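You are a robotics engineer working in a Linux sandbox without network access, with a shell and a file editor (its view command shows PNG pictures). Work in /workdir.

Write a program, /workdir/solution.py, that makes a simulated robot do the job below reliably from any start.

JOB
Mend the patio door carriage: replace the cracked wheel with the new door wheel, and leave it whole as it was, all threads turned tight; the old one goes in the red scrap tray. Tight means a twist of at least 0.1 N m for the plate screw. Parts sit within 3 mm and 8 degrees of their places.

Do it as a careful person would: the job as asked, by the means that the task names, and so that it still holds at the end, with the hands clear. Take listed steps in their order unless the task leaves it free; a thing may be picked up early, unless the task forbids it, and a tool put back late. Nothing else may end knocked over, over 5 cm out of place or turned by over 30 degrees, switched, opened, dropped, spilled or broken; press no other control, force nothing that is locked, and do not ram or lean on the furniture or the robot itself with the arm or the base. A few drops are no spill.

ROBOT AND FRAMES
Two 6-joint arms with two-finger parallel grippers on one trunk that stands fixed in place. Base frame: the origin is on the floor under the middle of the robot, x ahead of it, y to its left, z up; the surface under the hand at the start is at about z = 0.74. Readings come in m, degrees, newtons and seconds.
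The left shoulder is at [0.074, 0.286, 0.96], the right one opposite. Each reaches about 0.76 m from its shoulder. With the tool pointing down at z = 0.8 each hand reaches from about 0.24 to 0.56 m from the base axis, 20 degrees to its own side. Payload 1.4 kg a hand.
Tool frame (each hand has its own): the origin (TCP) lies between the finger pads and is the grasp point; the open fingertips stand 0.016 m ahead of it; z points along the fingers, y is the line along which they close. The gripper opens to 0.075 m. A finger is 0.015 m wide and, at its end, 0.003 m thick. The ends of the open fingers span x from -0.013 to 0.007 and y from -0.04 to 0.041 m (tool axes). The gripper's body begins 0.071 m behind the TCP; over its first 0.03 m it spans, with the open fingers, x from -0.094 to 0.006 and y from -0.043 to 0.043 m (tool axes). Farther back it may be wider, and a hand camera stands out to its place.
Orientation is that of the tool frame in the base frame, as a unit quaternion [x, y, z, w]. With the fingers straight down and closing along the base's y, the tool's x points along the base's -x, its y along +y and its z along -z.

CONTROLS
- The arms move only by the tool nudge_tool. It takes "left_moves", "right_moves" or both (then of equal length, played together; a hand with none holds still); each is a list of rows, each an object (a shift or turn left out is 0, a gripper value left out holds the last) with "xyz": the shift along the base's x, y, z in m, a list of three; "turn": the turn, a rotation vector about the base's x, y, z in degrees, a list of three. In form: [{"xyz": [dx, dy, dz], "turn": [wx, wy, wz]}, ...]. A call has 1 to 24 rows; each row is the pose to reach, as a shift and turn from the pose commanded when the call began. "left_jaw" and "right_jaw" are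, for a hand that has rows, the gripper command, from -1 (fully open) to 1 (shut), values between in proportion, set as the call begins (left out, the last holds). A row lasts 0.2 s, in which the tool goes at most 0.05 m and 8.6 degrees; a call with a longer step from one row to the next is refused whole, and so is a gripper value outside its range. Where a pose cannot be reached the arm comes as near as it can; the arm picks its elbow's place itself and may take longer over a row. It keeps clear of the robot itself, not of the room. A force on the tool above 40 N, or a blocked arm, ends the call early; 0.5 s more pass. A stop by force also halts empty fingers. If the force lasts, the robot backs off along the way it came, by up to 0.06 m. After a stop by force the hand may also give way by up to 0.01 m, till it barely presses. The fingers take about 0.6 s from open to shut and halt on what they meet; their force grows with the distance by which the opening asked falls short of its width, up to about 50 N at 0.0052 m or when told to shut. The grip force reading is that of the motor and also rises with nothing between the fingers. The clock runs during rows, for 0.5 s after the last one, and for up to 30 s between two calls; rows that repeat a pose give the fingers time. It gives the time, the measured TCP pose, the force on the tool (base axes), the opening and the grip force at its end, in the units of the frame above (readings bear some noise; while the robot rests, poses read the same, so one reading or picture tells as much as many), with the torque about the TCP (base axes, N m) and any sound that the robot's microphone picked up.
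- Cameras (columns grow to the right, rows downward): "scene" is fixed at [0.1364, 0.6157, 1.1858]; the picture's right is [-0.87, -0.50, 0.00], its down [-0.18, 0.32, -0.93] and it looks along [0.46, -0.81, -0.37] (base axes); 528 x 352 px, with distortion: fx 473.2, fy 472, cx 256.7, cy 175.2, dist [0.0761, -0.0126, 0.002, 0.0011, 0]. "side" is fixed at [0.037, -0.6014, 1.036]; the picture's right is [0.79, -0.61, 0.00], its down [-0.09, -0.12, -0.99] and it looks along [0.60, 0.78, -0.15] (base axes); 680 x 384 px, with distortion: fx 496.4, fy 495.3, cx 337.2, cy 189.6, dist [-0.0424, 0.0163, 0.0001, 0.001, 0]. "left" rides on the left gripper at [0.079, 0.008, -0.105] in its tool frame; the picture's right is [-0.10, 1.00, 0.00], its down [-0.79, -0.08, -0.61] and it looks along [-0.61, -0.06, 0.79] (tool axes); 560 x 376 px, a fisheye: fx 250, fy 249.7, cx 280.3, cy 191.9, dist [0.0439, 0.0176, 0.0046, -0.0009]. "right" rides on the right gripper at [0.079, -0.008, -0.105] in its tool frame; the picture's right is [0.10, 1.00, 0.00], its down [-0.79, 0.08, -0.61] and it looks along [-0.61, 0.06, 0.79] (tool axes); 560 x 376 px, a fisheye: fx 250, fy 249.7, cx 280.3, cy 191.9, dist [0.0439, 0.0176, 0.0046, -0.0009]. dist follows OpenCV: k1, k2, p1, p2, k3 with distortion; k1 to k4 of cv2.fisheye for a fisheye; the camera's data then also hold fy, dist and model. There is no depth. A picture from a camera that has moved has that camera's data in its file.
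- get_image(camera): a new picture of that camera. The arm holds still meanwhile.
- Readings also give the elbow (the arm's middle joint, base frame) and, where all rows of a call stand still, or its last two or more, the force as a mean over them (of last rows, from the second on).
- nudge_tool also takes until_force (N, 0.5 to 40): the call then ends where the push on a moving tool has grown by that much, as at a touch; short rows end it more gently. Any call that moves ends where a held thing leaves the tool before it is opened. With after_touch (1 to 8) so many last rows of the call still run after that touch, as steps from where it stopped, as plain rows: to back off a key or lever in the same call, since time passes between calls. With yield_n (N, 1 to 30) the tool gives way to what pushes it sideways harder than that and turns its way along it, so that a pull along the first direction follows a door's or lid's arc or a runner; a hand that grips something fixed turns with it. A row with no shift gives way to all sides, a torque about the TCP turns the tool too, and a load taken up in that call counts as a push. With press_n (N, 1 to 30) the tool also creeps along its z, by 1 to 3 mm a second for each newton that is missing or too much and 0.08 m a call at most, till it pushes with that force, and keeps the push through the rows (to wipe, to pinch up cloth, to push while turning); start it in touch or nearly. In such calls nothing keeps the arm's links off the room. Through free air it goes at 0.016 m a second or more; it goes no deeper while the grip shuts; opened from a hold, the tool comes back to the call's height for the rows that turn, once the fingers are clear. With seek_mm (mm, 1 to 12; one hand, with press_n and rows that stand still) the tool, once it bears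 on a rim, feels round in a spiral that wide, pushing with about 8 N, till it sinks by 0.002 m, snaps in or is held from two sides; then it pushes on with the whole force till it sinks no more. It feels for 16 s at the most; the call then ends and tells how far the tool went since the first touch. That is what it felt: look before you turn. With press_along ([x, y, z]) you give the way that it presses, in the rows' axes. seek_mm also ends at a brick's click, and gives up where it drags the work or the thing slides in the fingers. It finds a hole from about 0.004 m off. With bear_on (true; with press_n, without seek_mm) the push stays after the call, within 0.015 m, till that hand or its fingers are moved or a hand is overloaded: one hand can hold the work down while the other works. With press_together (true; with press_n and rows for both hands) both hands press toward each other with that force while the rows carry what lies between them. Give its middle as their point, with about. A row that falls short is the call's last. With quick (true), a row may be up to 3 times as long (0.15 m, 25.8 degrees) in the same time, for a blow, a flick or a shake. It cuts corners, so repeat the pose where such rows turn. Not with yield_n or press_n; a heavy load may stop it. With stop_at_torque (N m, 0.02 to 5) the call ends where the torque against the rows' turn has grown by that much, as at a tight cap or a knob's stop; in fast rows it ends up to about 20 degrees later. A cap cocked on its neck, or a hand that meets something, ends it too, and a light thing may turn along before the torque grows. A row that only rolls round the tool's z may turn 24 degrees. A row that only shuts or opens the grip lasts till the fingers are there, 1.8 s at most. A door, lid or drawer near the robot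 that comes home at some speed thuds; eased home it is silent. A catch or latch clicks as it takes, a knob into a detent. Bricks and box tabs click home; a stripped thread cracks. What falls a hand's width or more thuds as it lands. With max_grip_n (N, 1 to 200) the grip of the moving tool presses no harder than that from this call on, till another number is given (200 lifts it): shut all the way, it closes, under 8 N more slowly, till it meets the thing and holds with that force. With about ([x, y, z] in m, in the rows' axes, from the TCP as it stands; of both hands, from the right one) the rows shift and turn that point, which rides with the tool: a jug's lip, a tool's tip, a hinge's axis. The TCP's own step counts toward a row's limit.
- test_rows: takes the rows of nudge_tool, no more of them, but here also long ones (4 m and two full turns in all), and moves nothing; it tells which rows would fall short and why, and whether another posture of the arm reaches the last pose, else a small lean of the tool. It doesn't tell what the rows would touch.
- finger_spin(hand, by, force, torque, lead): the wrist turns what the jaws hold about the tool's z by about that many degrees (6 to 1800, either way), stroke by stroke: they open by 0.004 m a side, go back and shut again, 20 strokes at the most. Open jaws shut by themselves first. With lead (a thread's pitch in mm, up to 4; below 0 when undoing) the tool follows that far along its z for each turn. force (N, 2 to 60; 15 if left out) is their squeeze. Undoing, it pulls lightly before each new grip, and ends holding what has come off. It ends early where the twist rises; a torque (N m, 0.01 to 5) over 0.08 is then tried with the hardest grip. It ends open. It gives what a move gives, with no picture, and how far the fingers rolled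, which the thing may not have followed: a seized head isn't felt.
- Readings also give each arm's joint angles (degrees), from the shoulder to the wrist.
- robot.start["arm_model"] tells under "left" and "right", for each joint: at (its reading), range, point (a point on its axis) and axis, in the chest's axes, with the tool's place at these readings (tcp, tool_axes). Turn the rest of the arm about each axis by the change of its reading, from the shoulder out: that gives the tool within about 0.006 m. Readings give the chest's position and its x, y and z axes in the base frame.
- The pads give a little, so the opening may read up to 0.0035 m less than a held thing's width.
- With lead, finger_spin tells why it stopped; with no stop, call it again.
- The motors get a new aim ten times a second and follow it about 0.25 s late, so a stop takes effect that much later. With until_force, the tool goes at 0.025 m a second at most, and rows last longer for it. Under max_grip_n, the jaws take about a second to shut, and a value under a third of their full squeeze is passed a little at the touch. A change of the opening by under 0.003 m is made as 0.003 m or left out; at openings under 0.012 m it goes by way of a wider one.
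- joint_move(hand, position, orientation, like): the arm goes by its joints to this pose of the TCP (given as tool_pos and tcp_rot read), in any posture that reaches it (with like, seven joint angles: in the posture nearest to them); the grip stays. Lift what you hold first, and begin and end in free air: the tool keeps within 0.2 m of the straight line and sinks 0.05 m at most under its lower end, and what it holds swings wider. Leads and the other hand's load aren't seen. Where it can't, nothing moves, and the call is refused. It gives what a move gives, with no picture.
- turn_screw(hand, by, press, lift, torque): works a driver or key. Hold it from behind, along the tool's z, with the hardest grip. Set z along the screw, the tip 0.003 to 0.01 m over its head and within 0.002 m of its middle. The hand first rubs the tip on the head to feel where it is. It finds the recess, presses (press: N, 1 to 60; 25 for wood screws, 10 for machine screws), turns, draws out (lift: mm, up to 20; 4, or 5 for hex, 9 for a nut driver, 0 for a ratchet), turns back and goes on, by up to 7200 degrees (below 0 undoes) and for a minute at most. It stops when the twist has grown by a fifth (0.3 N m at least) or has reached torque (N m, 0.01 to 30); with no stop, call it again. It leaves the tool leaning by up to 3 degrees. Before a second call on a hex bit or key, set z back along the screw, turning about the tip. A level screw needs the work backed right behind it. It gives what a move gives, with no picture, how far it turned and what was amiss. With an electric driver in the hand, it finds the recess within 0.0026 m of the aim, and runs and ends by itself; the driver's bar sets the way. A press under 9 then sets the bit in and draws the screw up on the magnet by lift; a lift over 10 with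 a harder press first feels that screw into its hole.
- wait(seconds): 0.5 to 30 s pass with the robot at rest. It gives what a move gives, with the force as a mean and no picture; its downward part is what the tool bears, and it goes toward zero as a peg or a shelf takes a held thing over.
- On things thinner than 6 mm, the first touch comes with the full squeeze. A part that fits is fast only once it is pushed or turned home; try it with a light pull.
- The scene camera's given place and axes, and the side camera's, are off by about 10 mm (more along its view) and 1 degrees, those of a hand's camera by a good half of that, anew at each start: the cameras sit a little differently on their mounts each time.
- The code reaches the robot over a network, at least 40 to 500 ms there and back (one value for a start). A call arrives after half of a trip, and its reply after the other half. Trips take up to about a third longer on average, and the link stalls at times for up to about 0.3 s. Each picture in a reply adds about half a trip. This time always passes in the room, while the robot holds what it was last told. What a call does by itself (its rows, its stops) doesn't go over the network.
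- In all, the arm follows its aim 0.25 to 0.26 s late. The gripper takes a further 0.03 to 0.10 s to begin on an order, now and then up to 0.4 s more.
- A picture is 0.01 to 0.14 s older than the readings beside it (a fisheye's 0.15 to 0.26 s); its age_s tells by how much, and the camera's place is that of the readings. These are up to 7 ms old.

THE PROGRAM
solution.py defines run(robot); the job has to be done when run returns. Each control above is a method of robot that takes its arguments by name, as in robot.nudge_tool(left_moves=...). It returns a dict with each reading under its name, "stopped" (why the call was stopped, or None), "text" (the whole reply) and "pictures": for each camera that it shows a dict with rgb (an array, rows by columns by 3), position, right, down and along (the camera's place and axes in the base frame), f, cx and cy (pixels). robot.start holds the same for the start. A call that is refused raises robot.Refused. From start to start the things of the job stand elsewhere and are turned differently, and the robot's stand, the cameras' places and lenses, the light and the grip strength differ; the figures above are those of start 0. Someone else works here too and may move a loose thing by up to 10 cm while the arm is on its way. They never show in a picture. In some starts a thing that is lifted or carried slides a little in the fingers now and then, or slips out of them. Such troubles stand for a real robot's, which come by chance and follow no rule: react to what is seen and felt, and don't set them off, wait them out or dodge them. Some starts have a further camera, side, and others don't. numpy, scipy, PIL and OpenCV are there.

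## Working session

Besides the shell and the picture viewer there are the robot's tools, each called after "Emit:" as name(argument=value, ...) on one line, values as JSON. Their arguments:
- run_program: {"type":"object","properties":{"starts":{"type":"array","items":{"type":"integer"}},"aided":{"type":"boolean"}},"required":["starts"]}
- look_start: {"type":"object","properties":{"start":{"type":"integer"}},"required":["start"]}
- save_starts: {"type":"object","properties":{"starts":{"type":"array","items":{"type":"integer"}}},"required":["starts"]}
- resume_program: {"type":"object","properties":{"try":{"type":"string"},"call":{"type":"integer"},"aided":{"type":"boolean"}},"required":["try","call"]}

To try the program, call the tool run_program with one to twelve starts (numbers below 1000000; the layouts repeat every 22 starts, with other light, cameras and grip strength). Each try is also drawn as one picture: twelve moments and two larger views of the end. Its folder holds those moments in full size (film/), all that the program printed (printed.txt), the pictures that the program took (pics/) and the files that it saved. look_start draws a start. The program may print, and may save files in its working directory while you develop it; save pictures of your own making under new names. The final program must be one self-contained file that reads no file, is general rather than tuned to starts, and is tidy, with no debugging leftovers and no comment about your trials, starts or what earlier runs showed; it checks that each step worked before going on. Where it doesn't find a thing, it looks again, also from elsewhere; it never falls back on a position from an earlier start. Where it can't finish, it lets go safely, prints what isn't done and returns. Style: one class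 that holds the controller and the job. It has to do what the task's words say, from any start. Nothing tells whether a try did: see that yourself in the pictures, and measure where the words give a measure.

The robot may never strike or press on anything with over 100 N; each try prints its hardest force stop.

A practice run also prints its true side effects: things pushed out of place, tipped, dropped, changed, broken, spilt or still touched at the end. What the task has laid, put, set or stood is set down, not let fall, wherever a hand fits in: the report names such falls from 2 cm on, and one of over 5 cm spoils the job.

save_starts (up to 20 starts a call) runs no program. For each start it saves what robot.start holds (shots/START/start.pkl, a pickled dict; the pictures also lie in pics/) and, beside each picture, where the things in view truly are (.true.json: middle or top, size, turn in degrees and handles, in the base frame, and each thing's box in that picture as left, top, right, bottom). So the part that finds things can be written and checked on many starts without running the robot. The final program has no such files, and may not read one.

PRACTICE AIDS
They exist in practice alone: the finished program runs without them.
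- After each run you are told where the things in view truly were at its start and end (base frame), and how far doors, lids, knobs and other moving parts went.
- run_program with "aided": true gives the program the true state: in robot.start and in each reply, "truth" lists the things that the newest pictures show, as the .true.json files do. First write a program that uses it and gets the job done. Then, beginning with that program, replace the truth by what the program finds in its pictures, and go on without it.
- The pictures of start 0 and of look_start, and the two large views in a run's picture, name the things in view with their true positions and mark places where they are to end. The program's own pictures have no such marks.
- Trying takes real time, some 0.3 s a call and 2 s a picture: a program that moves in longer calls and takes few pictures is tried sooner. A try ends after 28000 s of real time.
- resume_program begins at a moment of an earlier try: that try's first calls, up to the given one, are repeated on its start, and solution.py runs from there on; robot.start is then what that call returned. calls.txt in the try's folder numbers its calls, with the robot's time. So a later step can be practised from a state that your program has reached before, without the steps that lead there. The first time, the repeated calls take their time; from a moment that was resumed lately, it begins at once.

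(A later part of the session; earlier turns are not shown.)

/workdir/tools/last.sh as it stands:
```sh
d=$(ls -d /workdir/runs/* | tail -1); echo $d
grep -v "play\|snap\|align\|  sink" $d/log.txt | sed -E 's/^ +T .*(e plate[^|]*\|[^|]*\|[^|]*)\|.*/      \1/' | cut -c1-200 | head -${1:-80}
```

```bash
cd /workdir && tools/last.sh
```

```text
/workdir/runs/062_start40
TT start 318 [ 0.3  0.  40.7] [[0, -1, 51, 1]] [[0, 94, 46, 0], [5, -91, 47, 1]] 
TT lifted 320 [-0.1  1.3 42.3] [[0, 0, 52, 1]] [[0, 94, 46, 0], [4, -90, 48, 1]] 
TT plain 321 [-0.2  1.  39.2] [[0, 0, 50, 1]] [[0, 94, 46, 0], [4, -91, 47, 1]] 
TT released 323 [-0.   0.  38.2] [[0, 0, 48, 0]] [[0, 94, 46, 0], [4, -90, 46, 0]] 
TT up 324 [-0.   0.  38.2] [[0, 0, 48, 0]] [[0, 94, 46, 0], [3, -90, 47, 1]] 
travel right [ 0.4949 -0.1125  0.8559] lift 0 least 43 3
sight right stand 0.82 602 [-0.5, 1.7, 0.6, 0.0, 0.1, 0.2] 9.3
heads [(0.7, [4.7, 3.5]), (0.63, [-0.2, 0.2])]
travel right [ 0.5195 -0.2022  0.8151] lift 0 least 34 3
>> at the screw  
      e plate [0, 0, 48] 0 | e screw [0, 94, 46] 0 | e screw [3, -90, 47] 1 
>> pinched the screw 0.0099  
      e plate [1, 0, 48] 0 | e screw [0, 94, 46] 0 | e screw [0, -94, 48] 1 
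>> drew the screw  
      e plate [1, 0, 48] 0 | e screw [0, 94, 46] 0 | e screw [-1, -94, 48] 3 
>> let go  
      e plate [1, 0, 48] 0 | e screw [0, 94, 46] 0 | e screw [-4, -94, 49] 62 
PRINT Trying again: a screw stood beside its hole.
travel right [ 0.4949 -0.1125  0.8559] lift 0 least 36 3
sight right stand 0.75 545 [-0.2, -0.4, 0.2, -0.0, 0.3, -0.0] 4.9
heads [(0.62, [-9.5, -0.4]), (0.65, [0.5, -0.4])]
travel right [ 0.5053 -0.2061  0.8151] lift 0 least 38 3
>> at the screw  
      e plate [1, 0, 48] 0 | e screw [0, 94, 46] 0 | e screw [-4, -94, 49] 62 
>> pinched the screw 0.0103  
      e plate [1, 0, 48] 0 | e screw [0, 94, 46] 0 | e screw [-4, -94, 49] 62 
>> drew the screw  
      e plate [1, 0, 48] 0 | e screw [0, 94, 46] 0 | e screw [-2, -94, 50] 60 
>> let go  
      e plate [1, 0, 48] 0 | e screw [0, 94, 46] 0 | e screw [-3, -93, 49] 63 
PRINT Trying again: a screw stood beside its hole.
travel right [ 0.4949 -0.1125  0.8559] lift 0 least 38 3
sight right stand 0.69 504 [-0.2, -0.0, 0.3, -0.0, 0.2, -0.0] 3.7
heads [(0.71, [-8.5, 1.1]), (0.61, [0.3, 0.7])]
travel right [ 0.5063 -0.2046  0.8151] lift 0 least 40 3
>> at the screw  
      e plate [1, 0, 48] 0 | e screw [0, 94, 46] 0 | e screw [-3, -93, 49] 63 
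>> pinched the screw 0.0099  
      e plate [1, 0, 48] 0 | e screw [0, 94, 46] 0 | e screw [-3, -93, 49] 63 
>> drew the screw  
      e plate [1, 0, 48] 0 | e screw [0, 94, 46] 0 | e screw [6, -93, 52] 63 
>> let go  
      e plate [1, 0, 48] 0 | e screw [0, 94, 46] 0 | e screw [8, -94, 49] 82 
PRINT Trying again: a screw stood beside its hole.
travel right [ 0.4949 -0.1125  0.8559] lift 0 least 38 3
sight right stand 0.7 508 [-0.3, 0.2, 0.2, -0.0, 0.2, 0.0] 2.7
heads [(0.56, [0.1, 2.6]), (0.75, [-0.1, 0.4])]
travel right [ 0.5149 -0.2031  0.8151] lift 0 least 38 3
>> at the screw  
      e plate [1, 0, 48] 0 | e screw [0, 94, 46] 0 | e screw [8, -94, 49] 82 
>> pinched the screw 0.0099  
      e plate [1, 1, 48] 0 | e screw [0, 94, 46] 0 | e screw [10, -92, 50] 78 
>> drew the screw  
      e plate [1, 1, 48] 0 | e screw [0, 94, 46] 0 | e screw [10, -93, 52] 78 
>> let go  
      e plate [1, 1, 48] 0 | e screw [0, 94, 46] 0 | e screw [12, -93, 50] 76 
PRINT Trying again: a screw stood beside its hole.
travel right [ 0.4949 -0.1125  0.8559] lift 0 least 38 3
sight right stand 0.69 501 [-0.5, 0.5, 0.5, 0.0, 0.2, 0.0] 6.5
heads [(0.56, [12.2, -0.2]), (0.78, [-0.1, 0.4])]
travel right [ 0.527  -0.2059  0.8151] lift 0 least 31 3
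>> at the screw  
      e plate [1, 1, 48] 0 | e screw [0, 94, 46] 0 | e screw [12, -93, 50] 76 
>> pinched the screw 0.0099  
      e plate [1, 1, 48] 0 | e screw [0, 94, 46] 0 | e screw [13, -95, 50] 75 
>> drew the screw  
      e plate [1, 1, 48] 0 | e screw [0, 94, 46] 0 | e screw [2, -94, 50] 77 
>> let go  
      e plate [1, 1, 48] 0 | e screw [0, 94, 46] 0 | e screw [4, -94, 49] 78 
PRINT Trying again: a screw stood beside its hole.
travel right [ 0.4949 -0.1125  0.8559] lift 0 least 36 3
sight right stand 0.74 534 [0.0, 0.1, 0.5, -0.0, 0.2, -0.0] 4.9
heads [(0.51, [-2.6, 1.0]), (0.7, [-0.0, -0.3])]
travel right [ 0.5122 -0.2047  0.8151] lift 0 least 39 3
>> at the screw  
      e plate [1, 1, 48] 0 | e screw [0, 94, 46] 0 | e screw [4, -94, 49] 78 
>> pinched the screw 0.0103  
      e plate [1, 1, 48] 0 | e screw [0, 94, 46] 0 | e screw [4, -93, 49] 79 
>> drew the screw  
      e plate [1, 1, 48] 0 | e screw [0, 94, 46] 0 | e screw [7, -93, 51] 79 
```

```bash
cd /workdir && wc -l src/*.py && cat src/f_job.py
```

```text
   85 src/a_geom.py
  285 src/b_vision.py
   52 src/c_arm.py
  172 src/d_shapes.py
  558 src/e_control.py
  649 src/f_job.py
 1801 total

    # ------------------------------------------------------------ getting to know the bench

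    def calibrate(self, hand, poses):
        """Learns how the arm differs from its readings by looking at the carriage from several sides."""
        for _ in self.lookouts(hand):
            view = self.snap(hand)
            seems = self.spot([view], "stand")
            if seems is not None and hand == "right":
                self.put("stand", upright(seems, BENCH), None)
            if seems is not None and self.sight(view, "stand", near=seems):
                break
        else:
            raise Unfinished("the carriage is nowhere to be seen")
        views = [view]
        for xyz, yaw, pitch in poses:
            goal = self.where("stand") @ hand_pose(xyz, yaw * DEG, pitch * DEG)
            self.travel(hand, self.within_reach(hand, goal))
            views.append(self.look(hand))
        return views

    def survey(self):
        """Finds the carriage and the other things, and sets both arms right."""
        for hand in HANDS:
            view = make_view(self.robot.start["pictures"][hand])
            for _ in self.lookouts(hand) if not self.find_seat(view, hand) else ():
                if self.find_seat(self.snap(hand), hand):
                    break
        self.add("stand", NOWHERE)
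        self.add("body", np.eye(4), "stand")
        self.add("plate", pose((0, 0, PLATE_SEAT)), "body")
        for pin, wheel, spacer in zip(PINS, ("good wheel", "cracked wheel"), ("other spacer", "spacer")):
            self.add(wheel, pose((*pin, WHEEL_SEAT)), "body")
            self.add(spacer, pose((*pin, SPACER_SEAT)), "body")
        views = self.calibrate("right", [((-0.17, -0.03, 0.29), 0, 0), ((-0.05, 0.04, 0.27), 30, 25)])
        for name in ("block", "tray", "new wheel", "leaflet"):
            self.add(name, NOWHERE)
        self.add("driver", pose((0, 0, BLOCK_FLOOR)), "block")
        for name in ("block", "tray", "new wheel"):
            self.find(name, views=views)
        seems = self.spot(views, "leaflet")
        if seems is not None:
            self.put("leaflet", upright(seems, BENCH), None)
        grid = bench_grid(0, 0.01)
        for view in views:
            self.pose_view(view)
            self.bare |= in_sight(view, grid) & (colours(view, grid)["grey"] > 0.5)
        self.tell_wheels(self.inspect()[-1])
        self.calibrate("left", [((-0.1, 0.12, 0.16), -45, 55)])

    def tell_wheels(self, view):
        """The cracked wheel has yellowed. Notes which of the two pins it is on."""
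        rim = circle(0, 0, 0.013, 0.0215, 60)["edges"][:, :3]
        rim = rim[rim[:, 0] < -0.012]
        good, cracked = (colours(view, apply(self.where(name), rim))["yellow"].mean()
                         for name in ("good wheel", "cracked wheel"))
        log("yellow", good, cracked)
        if good > cracked:
            for a, b in (("good wheel", "cracked wheel"), ("other spacer", "spacer")):
                self.things[a]["at"], self.things[b]["at"] = self.things[b]["at"], self.things[a]["at"]
        self.pin = self.things["cracked wheel"]["at"][:2, 3]

    def free_spots(self, name, near):
        """Bare places on the bench with room for a thing and the fingers round it, the nearest first."""
        grid, out, taken = bench_grid(0, 0.01), [], list(self.used_spots)
        points = outer_points(KINDS[name]["shape"])
        places = grid[12:38:2, 10:-10:2].reshape(-1, 3)
        for xyz in places[np.argsort(norm(places[:, :2] - near[:2]))]:
            if any(norm((xyz - each)[:2]) < 0.03 for each in taken):
                continue
            for at in (standing(xyz, heading(self.where("stand"))) @ lie for lie in KINDS[name]["lies"]):
                covered = apply(at, points)
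                cells = np.round((covered - grid[0, 0])[:, :2] / 0.01).astype(int).clip(0, np.array(self.bare.shape) - 1)
                if self.bare[tuple(cells.T)].mean() > 0.9 and all(
                        distance(covered, thing["shape"], self.where(each)).min() > 0.035
                        for each, thing in self.things.items() if each != name):
                    out.append(at)
                    taken.append(xyz)
            if len(out) >= 16 * len(KINDS[name]["lies"]):
                break
        return out

    # ------------------------------------------------------------ carrying things

    def reach_for(self, hand, name, at, grip, margin):
        """The thing's pose at a place, turned, if it is round, so that the hand has room to grip it; or None."""
        places = [at]
        if len(KINDS[name]["half"]) == 1:
            easiest = heading(self.where("stand")) if at[2, 3] > BENCH + 0.01 else self.bearing(hand, at)
            places = [standing(at[:3, 3], easiest + turn * DEG) for turn in sorted(range(-70, 71, 10), key=abs)]
        for place in places:
            if self.clearance(hand, raised(place @ grip, 0.006), KINDS[name]["width"] + 0.016, name) > margin:
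                room = self.room(hand, place @ grip, raised(place @ grip, 0.05))
                if room > 400 * margin:
                    return place
                if room < -25:
                    break
        return None

    def plan(self, name, ways, start, targets):
        """The best of the ways to hold a thing with which it can be both taken and brought to one of the targets."""
        for margin, (hand, pitch) in product(MARGINS[:-1], ways):
            places = (self.reach_for(hand, name, at, pinch(name, pitch), margin) for at in [start] + targets)
            if next(places) is not None and any(place is not None for place in places):
                return hand, pitch
        return None

    def best_place(self, name, way, targets):
        """The first of the targets at which the hand has ample room, or else the most."""
        places = (self.reach_for(way[0], name, at, pinch(name, way[1]), margin) for margin, at in product(MARGINS, targets))
        return next((place for place in places if place is not None), None)

    def take(self, name, way):
        hand, kind, grip, seated = way[0], KINDS[name], pinch(name, way[1]), self.things[name]["by"] == "body"
        self.make_way(hand)
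        self.grip(hand, kind["width"] + 0.016)
        hover = 0.04 if name == "driver" else 0.022
        for height in (0.05, hover + 0.002, None):
            place = self.best_place(name, way, [self.where(name)])
            if place is None:
                raise Trouble(f"there is no room to grip the {name}")
            if height:
                self.travel(hand, raised(place @ grip, height), exactly=True)
                view = self.look(hand)
                if seated:
                    self.find_body(view)
                elif not (self.sight(view, name, kind["doubt"]) or self.sight(view, name, ASKEW, share=0.62)):
                    raise Trouble(f"the {name} is not where it was", name)
        goal = place @ grip
        self.align(hand, raised(goal, hover), (0, 0, 0.016), 1.2 * MM)
        self.sink(hand, goal)
        log_truth(self, "at the " + name, fmt(gap(self.tool(hand), goal)))
        if abs(self.grip(hand, 0, kind["squeeze"]) - kind["width"]) > 3.5 * MM:
            self.grip(hand, kind["width"] + 0.016)
            raise Trouble(f"the fingers missed the {name}", name)
        slip = gap(inv(self.tool(hand)) @ goal, np.eye(4)) * (1, 0, 1, 0, 1, 0)
        self.things[name].update(at=moved(np.eye(4), slip) @ inv(grip), by=hand, way=way)
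        rise = max(0.025, BENCH + PIN_TOP + 0.015 - place[2, 3]) if place[2, 3] > BENCH + 0.01 else 0.025
        self.move(hand, goal, raised(goal, rise), stride=0.007, load=kind["weight"])
        log_truth(self, "lifted " + name, fmt(gap(self.tool(hand), raised(goal, rise))))
        self.find_held(self.look(hand))

    def carry(self, name, ways, targets):
        """Takes a thing up, and returns a target that the hand can bring it to.

        Where no one grip will do for both ends, the thing is laid down in front of the robot and taken anew.
        """
        thing = self.things[name]
        for _ in range(2):
            way = None if thing["way"] else self.plan(name, ways, self.where(name), targets)
            log("plan", name, way)
            if way:
                self.take(name, way)
            place = self.best_place(name, thing["way"], targets) if thing["way"] in ways else None
            if place is not None:
                return place
            spots = self.free_spots(name, np.array([0.37, -0.25] if name == "driver" else [0.39, 0.02]))
            self.lay_aside(name, [spot for spot in spots if self.plan(name, ways, spot, targets)])
        raise Unfinished(f"the {name} can't be brought to its place")

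    def lay(self, name, place, on=None):
        """Sets a held thing down, on the bench or in the tray, and sees that it lies there."""
        thing = self.things[name]
        hand = thing["by"]
        self.travel(hand, raised(place, 0.04) @ inv(thing["at"]), exactly=True)
        view = self.look(hand)
        self.find_held(view)
        if on:
            inside = inv(self.where(on)) @ place
            if not self.sight(view, on, ON_BENCH):
                raise Trouble(f"the {on} is not where it was", on)
            place = self.where(on) @ inside
        goal = place @ inv(thing["at"])
        self.align(hand, raised(goal, 0.035), within=2.5 * MM)
        self.sink(hand, goal, 0.008)
        self.move(hand, raised(goal, -0.002), load=0.0)
        log_truth(self, "laid " + name, fmt(gap(self.tool(hand), goal)))
        self.release(hand, on)
        self.put(name, pose(gap(self.tool(hand), goal)[:3] * (1, 1, 0)) @ place, on)
        self.move(hand, raised(goal, 0.05), stride=0.012)
        if not self.sight(self.look(hand), name, thing["doubt"]):
            raise Trouble(f"the {name} doesn't lie where it was put", name)

    def lay_aside(self, name, spots, ways=()):
        """Lays a thing on one of these spots of the bench."""
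        way = self.things[name]["way"]
        if not way:
            plans = (self.plan(name, some, self.where(name), spots)
                     for some in (ways, LYING_WAYS if name == "driver" else ALL_WAYS))
            way = next(filter(None, plans), None)
            log("plan aside", name, way, len(spots))
            if way:
                self.take(name, way)
        place = self.best_place(name, way, spots) if way else None
        if place is None:
            raise Unfinished(f"the {name} can't be brought within reach")
        self.used_spots.append((place @ inv(LYING) if name == "driver" else place)[:3, 3])
        self.lay(name, place)

    def take_off(self, name, offset):
        """Takes a part off the carriage and lays it near this place in the carriage's frame."""
        if self.things[name]["by"] is not None:
            self.lay_aside(name, self.free_spots(name, apply(self.where("stand"), offset)), FINE_WAYS)

    def scrap(self, name):
        inside = apply(inv(self.where("tray")), self.where(name)[:3, 3])
        if self.things[name]["way"] or (np.abs(inside) > (0.03, 0.042, 0.012)).any():
            places = [self.where("tray") @ pose((0, y, TRAY_FLOOR)) for y in (0, -0.015, 0.015)]
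            self.lay(name, self.carry(name, ALL_WAYS, places), "tray")

    def seat_goal(self, name, turn, height, aside=(0, 0)):
        """The tool's pose for a held part at this height over the carriage's base, above its seat or a little aside."""
        return self.where("body") @ standing((*(self.home(name)[:2, 3] + aside), height), turn) @ inv(self.things[name]["at"])

    def on_carriage(self, name):
        """A thing's place in the carriage's frame."""
        return (inv(self.where("body")) @ self.where(name))[:3, 3]

    def find_pin(self, name, turn, aim):
        """Lowers a held part lightly, here and there round its pin, till it drops over that.

        The plate goes down in one stroke and isn't shaken, since its screws hang loose in it.
        """
        weight, drift = KINDS[name]["weight"], np.zeros(2)
        strokes = [(PLATE_SEAT, 1.5, 0)] if name == "plate" else [(PIN_TOP - 0.003, push, 0.6) for push in (0, 0.6)]
        for count, aside in enumerate(SEARCH + aim):
            if count:
                self.move("right", self.seat_goal(name, turn, PIN_TOP + 0.007, aside - drift), stride=0.004,
                          load=weight, wiggle=0.6)
            for height, push, wiggle in strokes:
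                self.move("right", self.seat_goal(name, turn, height, aside - drift), stride=0.003 if wiggle else 0.005,
                          load=weight - push, wiggle=wiggle)
                log_truth(self, "seeking")
                if self.on_carriage(name)[2] < PIN_TOP - 0.0025:
                    return
            drift += 0.6 * ((self.on_carriage(name) - self.home(name)[:3, 3])[:2] - aside)
        raise Trouble(f"the {name} doesn't find the pin")

    def slip_on(self, name):
        """Slips a part over its pin, or the plate over both with its screws over their threads, and sees that it sits."""
        thing, seat = self.things[name], SEATS[name]
        if thing["by"] == "body":
            return
        turn = heading(self.carry(name, FINE_WAYS, [self.where("body") @ self.home(name)])) - heading(self.where("body"))
        self.travel("right", self.seat_goal(name, turn, PIN_TOP + 0.022), exactly=True)
        for hover in (0.012, 0.005):
            view = self.look("right")
            self.find_body(view)
            self.find_held(view)
            aim = -np.mean(self.screws_aside(view, 0, 1), 0) if name == "plate" else np.zeros(2)
            self.align("right", self.seat_goal(name, turn, PIN_TOP + hover, aim), thing["at"][:3, 3], hover / 6)
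        log_truth(self, "over the pin")
        self.find_pin(name, turn, aim)
        for push, wiggle in ((1.5, 0), (3, 0.3), (6, 0.4), (12, 0.4)):
            self.move("right", self.seat_goal(name, turn, seat), stride=0.005, load=thing["weight"] - push, wiggle=wiggle)
            log_truth(self, "pushed", self.state["right_wrist_force"])
            if self.on_carriage(name)[2] < seat + 0.7 * MM:
                break
        if self.on_carriage(name)[2] > seat + 2.5 * MM:
            raise Trouble(f"the {name} doesn't go down over the pin")
        goal = self.seat_goal(name, turn, seat)
        self.move("right", goal, load=0.0)
        self.release("right", "body", 0.012)
        thing["at"] = self.home(name)
        self.move("right", raised(goal, 0.05), stride=0.008)
        view = self.look("right")
        self.find_body(view)
        seen = self.refine([view], name, spread(1.0, 1.0))
        log_truth(self, "seated " + name, fmt(gap(thing["at"], self.home(name))))
        if not seen or norm(gap(thing["at"], self.home(name))[:3]) > 2 * MM:
            raise Trouble(f"the {name} doesn't sit on its seat", name)
< truncated lines 280-368 >
...right", 0, 15)
        self.move("right", *(goal(yaw, pitch) for yaw in np.linspace(start, end, 7)))
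        self.grip("right", OPEN)
        self.move("right", goal(end, pitch) @ pose((0, 0, -0.06)))
        driver["at"] = standing((0, 0, BLOCK_FLOOR), end - faces - wanted)

    def take_driver(self):
        if self.held("right") == "driver" and not self.things["driver"]["way"]:
            return
        self.stow_driver()
        self.see_driver(0.055, 0.02)
        goal = self.where("driver") @ self.driver_grip()
        self.settle("right", goal, wiggle=0.6)
        if abs(self.grip("right", 0) - KINDS["driver"]["width"]) > 3 * MM:
            self.grip("right", OPEN)
            self.move("right", goal @ pose((0, 0, -0.06)))
            raise Trouble("the fingers missed the driver")
        self.put("driver", self.where("driver"), "right")
        clear = self.wield(raised(self.where("driver"), BLOCK_TOP + 0.012))
        self.move("right", self.tool("right"), clear, stride=0.012, load=KINDS["driver"]["weight"])
        log_truth(self, "lifted driver")

    def side_pose(self, point):
        """A pose, clear of the right hand, from which the left hand's camera sees the driver's tip at this point."""
        points, right = gripper_points(75)[0], gripper_solids(42) + CAMERA
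        for away, yaw in product((0.11, 0.15, 0.2, 0.25, 0.3, 0.35), (-75, -62, -50, -90)):
            goal = standing((*point[:2], 0.9), yaw * DEG) @ hand_pose((-away, 0, 0), 0, 55 * DEG)
            swept = np.vstack([apply(raised(goal, height), points) for height in (0, 0.04, 0.08, 0.13)])
            if distance(swept, right, self.tool("right")).min() > 0.018 and self.room("left", goal) > 2:
                return goal
        return None

    def watch_driver(self, work):
        """Returns the place of the held driver's tip in the frame of the work, as both hands' cameras see it."""
        goal = self.side_pose(self.where("driver")[:3, 3])
        if goal is not None and norm(gap(goal, self.tool("left"))[:3]) > 0.06:
            self.travel("left", goal)
        views = [self.look(hand) for hand in HANDS]
        for view, doubt in zip(views, (ON_BENCH / 4, None)):
            if work == "block" and self.edges_shown(view, work) > 40:
                self.sight(view, work, doubt)
        if not self.refine(views, "driver", spread(2, 1), self.tool("right")[:3, 3], (1, 3)):
            raise Trouble("the driver can't be made out in the hand")
        log_truth(self, "watched")
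        return (inv(self.where(work)) @ self.where("driver"))[:3, 3]

    def steer(self, work, at, within):
        """Brings the held driver to a pose in the frame of the work, till both hands' cameras see its tip there."""
        for _ in range(4):
            self.watch_driver(work)
            goal = self.wield(self.where(work) @ at)
            if not self.align("right", goal, self.things["driver"]["at"][:3, 3], within):
                return

    def insert_driver(self):
        """Stands the held driver in its block."""
        self.make_way("right")
        self.travel("right", self.in_block(BLOCK_TOP + 0.02, 0.07) @ self.driver_grip(), exactly=True)
        view = self.look("right")
        self.find_held(view)
        if not self.sight(view, "block", ON_BENCH):
            raise Trouble("the block is not where it was", "block")
        self.travel("right", self.wield(self.in_block(BLOCK_TOP + 0.016)), exactly=True)
        self.steer("block", pose((0, 0, BLOCK_TOP + 0.007)), 1.5 * MM)
        self.move("right", self.wield(self.in_block(BLOCK_TOP - 0.016)), stride=0.006)
        tip = self.watch_driver("block")
        log("in the block", np.round(tip / MM, 1))
        if tip[2] > BLOCK_TOP - 0.006 or norm(tip[:2]) > 0.007:
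            raise Trouble("the driver doesn't go into its hole")
        self.make_way("right")
        self.move("right", self.wield(self.in_block(BLOCK_FLOOR + 0.002)), stride=0.012)
        self.move("right", self.wield(self.in_block()), load=0.0)
        self.release("right", "block", OPEN)
        self.things["driver"]["at"] = standing((0, 0, BLOCK_FLOOR), heading(self.things["driver"]["at"]))
        self.move("right", self.tool("right") @ pose((0, 0, -0.05)))

    def stow_driver(self):
        """Sees to it that the driver stands in its block, facing the robot, even if it has fallen."""
        driver = self.things["driver"]
        if driver["by"] is None or driver["way"]:
            self.carry("driver", RIGHTING_WAYS, [self.in_block(BLOCK_TOP)])
        if driver["by"] == "right":
            self.insert_driver()
        self.make_way("right")
        self.grip("right", OPEN)
        for _ in range(5):
            self.see_driver(0.1, 0.035)
            log_truth(self, "stowed", round(heading(driver["at"]) / DEG))
            if abs(heading(driver["at"])) < 15 * DEG:
                return
            self.turn_driver()
        raise Trouble("the driver doesn't turn in its block")

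    def bar_shows(self, view):
        """Which way the bar is set, by the coloured end that stands far out; 0 if neither does."""
        ends = apply(self.where("driver"), [[(side * x, 0.004, 0.1025) for x in (0.0235, 0.025, 0.0265)] for side in (-1, 1)])
        red, green = (colours(view, end)[colour].mean() for end, colour in zip(ends, ("red", "green")))
        log("bar", red, green)
        return 0 if abs(red - green) < 0.3 else UNDO if green > red else TIGHTEN

    def set_bar(self, way):
        """The left hand squeezes the driver's bar over: red end in to undo, green end in to tighten."""
        driver = self.things["driver"]
        shown = standing((0.43, -0.03, 1.03), 20 * DEG) @ pose(rotvec=(25 * DEG, 0, 0)) @ pose((0, 0, -0.164))
        self.travel("right", shown @ inv(driver["at"]), exactly=True)
        self.find_held(self.snap("right"))
        in_hand = driver["at"]
        self.note_bar(None)
        self.grip("left", OPEN)
        self.move("left", self.where("driver") @ bar_pinch(way, 0.13))
        try:
            for force in (6, 15, 30, None):
                self.settle("left", self.where("driver") @ bar_pinch(way, 0.05))
                view = self.snap("left")
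                if not self.refine([view], "driver", spread(3, 1.5), self.tool("right")[:3, 3], (1, 3)):
                    raise Trouble("the left hand can't make out the driver")
                if self.bar_shows(view) == way:
                    self.note_bar(way)
                    return
                if force:
                    self.align("left", self.where("driver") @ bar_pinch(way, 0.045), within=1.5 * MM)
                    self.move("left", self.where("driver") @ bar_pinch(way, 0), stride=0.01)
                    log_truth(self, "at the bar")
                    self.grip("left", 0, force)
                    log_truth(self, "pinched", self.width("left"))
                    self.grip("left", OPEN)
                    self.move("left", self.where("driver") @ bar_pinch(way, 0.04), stride=0.015)
            raise Trouble("the bar doesn't go over")
        finally:
            self.move("left", self.where("driver") @ bar_pinch(way, 0.13))
            driver["at"] = in_hand
            self.make_way("right")

    def bit_goal(self, index, height, back=0.0, turn=0.0):
        """The tool's pose for the bit at this height over where it sits in a tight screw."""
        return self.wield(self.over_screw(index, HEAD_TOP - RECESS + height) @ standing((-back, 0, 0), turn))

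    def bit(self, index):
        """How far the bit is from where it sits in a tight screw."""
        return self.on_carriage("driver") - (*SCREWS[index], HEAD_TOP - RECESS)

    def set_bit(self, index):
        """Sets the bit lightly in a screw's recess."""
        rise = self.screw_rise[index]
        self.make_way("right")
        self.travel("right", self.bit_goal(index, 0.032, 0.06), exactly=True)
        view = self.look("right")
        self.find_body(view)
        self.find_held(view)
        self.travel("right", self.bit_goal(index, rise + 0.016), exactly=True)
        self.steer("body", inv(self.where("body")) @ self.over_screw(index, HEAD_TOP - RECESS + rise + 0.0065), 1.0 * MM)
        log_truth(self, "over the screw")
        aim = self.sink("right", self.bit_goal(index, rise + 0.001), 0.003, self.things["driver"]["at"][:3, 3])
        log_truth(self, "down")
        self.move("right", raised(aim, -0.002 - rise / 2), stride=0.003)
        log_truth(self, "rubbed")
        self.move("right", self.bit_goal(index, self.bit(index)[2]), load=KINDS["driver"]["weight"] - 2.5)
        log_truth(self, "set in")
        self.watch_driver("body")
        if norm(self.bit(index)[:2]) > 2.2 * MM:
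            raise Trouble("the bit missed the recess")

    def draw_bit(self, index, way):
        """Takes the bit out of a screw. After tightening it is wedged till the twist is taken off it."""
        height = self.bit(index)[2]
        for turn in (4, 2, 6, 0, 8) if way == TIGHTEN else (0,):
            self.move("right", self.bit_goal(index, height, turn=turn * DEG), load=KINDS["driver"]["weight"] - 1)
            self.move("right", self.bit_goal(index, height + 0.008, turn=turn * DEG), stride=0.004,
                      load=KINDS["driver"]["weight"], wiggle=0.5 if way == TIGHTEN else 0)
            log_truth(self, "drawn", turn, self.state["right_torque"], self.state["right_wrist_force"])
            if self.bit(index)[2] > height + 0.004:
                break
        self.move("right", self.bit_goal(index, 0.03), stride=0.008)

    def turn_screw(self, index, way):
        """Presses on a screw, which makes the driver run, till the screw is out of its thread or the clutch trips."""
        self.set_bit(index)
        self.move("right", self.bit_goal(index, THREAD / 2), load=KINDS["driver"]["weight"] - 14)
        track, tripped, steady = [], False, False
        while len(track) < 20 and not tripped and not steady:
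            track.append(self.bit(index))
            log_truth(self, "running", self.state["right_torque"], self.state["right_wrist_force"])
            tripped = way == TIGHTEN and "click" in self.state["text"]
            steady = len(track) > 5 and np.ptp(track[-4 if way == UNDO else -6:], axis=0).max() < 0.6 * MM
            if norm((track[-1] - track[0])[:2]) > 5 * MM:
                break
            self.pause(0.5)
        tight = tripped or self.state["right_torque"][2] > 0.15
        self.move("right", self.bit_goal(index, track[-1][2] + 0.001), load=KINDS["driver"]["weight"] - 2)
        try:
            self.watch_driver("body")
            end = self.bit(index)
            log_truth(self, "eased", np.round(end / MM, 1), tripped, steady, tight)
        finally:
            self.draw_bit(index, way)
        log_truth(self, "off the screw")
        done = steady and end[2] > 0.4 * THREAD if way == UNDO else tight and end[2] < 0.4 * THREAD
        if not done or norm(end[:2]) > 3 * MM:
            raise Trouble("the screw didn't go all the way")
        self.screw_rise[index] = THREAD if way == UNDO else 0.0

    def turn_screws(self, way):
        """Undoes or tightens both screws. After trouble with one of them, the other comes first."""
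        self.take_driver()
        if self.bar != way:
            self.set_bar(way)
        for index in list(self.screw_order):
            if (self.screw_rise[index] > 0) == (way == TIGHTEN):
                self.screw_order = [1 - index, index]
                self.turn_screw(index, way)
        self.screw_order = [0, 1]

    # ------------------------------------------------------------ the job

    def take_stock(self):
        """Looks whether the loose things still stand where they did."""
        next(self.lookouts("right"))
        view = self.look("right")
        for name in ("block", "tray", "new wheel"):
            if self.edges_shown(view, name) > 40 and not self.sight(view, name, ON_BENCH):
                self.find(name, views=[view])

    def back_off(self):
        """Lifts both hands off the work."""
        for hand in HANDS:
            name, here = self.held(hand), self.tool(hand)
            self.load[hand] = KINDS[name]["weight"] if name else 0.0
            if (self.where(name) if name else here)[2, 3] < BENCH + 0.08:
                self.move(hand, here, self.within_reach(hand, raised(here, 0.035)), stride=0.01)

    def park(self):
        for hand in HANDS:
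            self.make_way(hand)

    def attempt(self, step, *arguments):
        trouble = None
        for _ in range(12):
            try:
                if trouble:
                    self.back_off()
                    if trouble.lost:
                        self.find_again(trouble.lost)
                return step(*arguments)
            except Trouble as error:
                print(f"Trying again: {error}.")
                trouble = error
        raise Unfinished(str(trouble))

    def steps(self):
        return [("find the carriage and the things round it", self.survey),
                ("undo the plate's screws", self.turn_screws, UNDO),
                ("put the driver down", self.stow_driver),
                ("look over the bench", self.take_stock),
                ("take the plate off", self.take_off, "plate", (-0.12, -0.02, 0)),
                ("take the spacer off", self.take_off, "spacer", (-0.1, 0.13, 0)),
                ("scrap the cracked wheel", self.scrap, "cracked wheel"),
                ("fit the new wheel", self.slip_on, "new wheel"),
                ("fit the spacer", self.slip_on, "spacer"),
                ("fit the plate", self.slip_on, "plate"),
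                ("set the screws over their threads", self.right_screws),
                ("tighten the plate's screws", self.turn_screws, TIGHTEN),
                ("put the driver back", self.stow_driver),
                ("take the hands away", self.park)]

    def let_go(self):
        """Puts down whatever the hands hold, as well as can be, and takes them away."""
        steps = [(self.back_off,)]
        for name in filter(None, map(self.held, HANDS)):
            steps.append((self.stow_driver,) if name == "driver" else
                         (self.lay_aside, name, self.free_spots(name, self.where(name)[:3, 3])))
        for step in steps + [(self.park,)]:
            try:
                self.attempt(*step)
            except (Unfinished, self.robot.Refused) as error:
                print(f"While letting go: {error}.")

    def work(self):
        steps = self.steps()
        for count, (_, *step) in enumerate(steps):
            try:
                self.attempt(*step)
            except (Unfinished, self.robot.Refused) as error:
                print(f"Stopping: {error}. Not done: {', '.join(each[0] for each in steps[count:-1])}.")
                self.let_go()
                return
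        print("The carriage is mended.")


def run(robot):
    CarriageMender(robot).work()
```

```bash
cd /workdir && sed -n 276,372p src/f_job.py
```

```text
        def goal(xy, pitch):
            tips = self.where("plate") @ hand_pose((*xy, PLATE_THICK + 0.0025), 0, pitch * DEG)
            return tips @ pose((0, 0, -0.016))

        self.travel("right", self.within_reach("right", goal((0, 0), 15) @ pose((0, 0, -0.055))))
        asides = self.screws_aside(self.look("right"), THREAD, 7)
        hole, aside = max(zip(SCREWS, asides), key=lambda each: norm(each[1]))
        if norm(aside) > 2.5 * MM:
            pitch = max(range(10, 41, 5), key=lambda each: min(self.room("right", goal(hole + aside, each)), 4))
            self.grip("right", 0.035)
            self.travel("right", raised(goal(hole + aside, pitch), 0.012), exactly=True)
            self.sink("right", goal(hole + aside, pitch))
            log_truth(self, "at the screw")
            self.grip("right", 0, 8)
            log_truth(self, "pinched the screw", self.width("right"))
            self.move("right", goal(hole, pitch), stride=0.004, wiggle=0.4)
            log_truth(self, "drew the screw")
            self.grip("right", 0.025)
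            log_truth(self, "let go")
            raise Trouble("a screw stood beside its hole")

    # ------------------------------------------------------------ the driver

    def over_screw(self, index, height):
        """The driver's pose with its tip at this height over a screw, turned the way the arm reaches it."""
        at = self.where("body") @ pose((*SCREWS[index], height))
        return standing(at[:3, 3], 0.8 * self.bearing("right", at))

    def in_block(self, height=BLOCK_FLOOR, back=0.0):
        """The driver's pose with its tip at this height in, or over, the block's hole."""
        return self.where("block") @ pose((-back, 0, height))

    def driver_grip(self):
        """The grip with the least pitch at which the arm reaches both the block and the screws with ease."""
        places = [self.in_block(), self.in_block(BLOCK_TOP), self.over_screw(0, 0.06), self.over_screw(1, 0.06)]
        rooms = {pitch: self.room("right", *(at @ pinch("driver", pitch) for at in places)) for pitch in range(28, 57, 2)}
        pitch = max(rooms, key=lambda each: min(rooms[each], 4))
        if rooms[pitch] < -3:
            raise Unfinished("the driver is out of reach")
        return pinch("driver", pitch)

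    def wield(self, at):
        """The tool's pose for the held driver at this pose, or leaning toward the robot if the arm is too short."""
        for lean in range(13):
            goal = at @ pose(rotvec=(0, -lean * DEG, 0)) @ inv(self.things["driver"]["at"])
            if not self.too_far("right", goal):
                break
        return goal

    def note_bar(self, way):
        self.bar, self.things["driver"]["shape"] = way, driver_shape(way)

    def see_driver(self, back, up):
        """Looks at the driver in its block, from this far behind and above the grip. The bar's red end marks its front."""
        driver = self.things["driver"]
        self.travel("right", self.in_block(BLOCK_FLOOR + up, back) @ self.driver_grip(), exactly=True)
        view = self.look("right")
        if not self.sight(view, "block", ON_BENCH):
            raise Trouble("the block is not where it was", "block")
        if not self.refine([view], "driver", spread((1, 1, 0.3), (0.7, 0.7, 3)), widen=(1, 3)):
            raise Trouble("the driver is not seen in its block", "driver")
        turns, ends = turned(0, 90, 180, -90), [[(side * x, 0, 0.101) for x in (0.017, 0.02, 0.024)] for side in (-1, 1)]
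        shown = [colours(view, apply(self.where("driver") @ turn, ends)) for turn in turns]
        merits = [each["red"][0].mean() + each["green"][1].mean() for each in shown]
        log("faces", np.round(merits, 2))
        driver["at"] = driver["at"] @ turns[np.argmax(merits + np.array([0.25, 0, 0, 0]))]

    def turn_driver(self):
        """Turns the driver in its block by one stroke toward the way that the block faces."""
        driver, middle = self.things["driver"], self.bearing("right", self.where("block"))

        def goal(yaw, pitch):
            return standing(self.where("driver")[:3, 3], middle + yaw) @ pinch("driver", pitch)

        wanted = -heading(driver["at"])
        slack = 10 * DEG * np.sign(wanted)
        faces = wrap(heading(self.where("driver")) - middle + slack, 90 * DEG) - slack
        start, end = np.clip([faces, faces + wanted], -45 * DEG, 45 * DEG)
        pitch = max(range(36, 91, 6), key=lambda each: min(self.room("right", goal(start, each), goal(end, each)), 4))
        log("turn driver", np.degrees([wanted, faces, start, end]), pitch)
        self.travel("right", goal(start, pitch) @ pose((0, 0, -0.06)), exactly=True)
        if not self.sight(self.look("right"), "driver"):
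            raise Trouble("the driver is not seen in its block")
        self.settle("right", goal(start, pitch), wiggle=0.6)
        self.grip("right", 0, 15)
        self.move("right", *(goal(yaw, pitch) for yaw in np.linspace(start, end, 7)))
        self.grip("right", OPEN)
        self.move("right", goal(end, pitch) @ pose((0, 0, -0.06)))
        driver["at"] = standing((0, 0, BLOCK_FLOOR), end - faces - wanted)

    def take_driver(self):
        if self.held("right") == "driver" and not self.things["driver"]["way"]:
            return
        self.stow_driver()
        self.see_driver(0.055, 0.02)
        goal = self.where("driver") @ self.driver_grip()
        self.settle("right", goal, wiggle=0.6)
```

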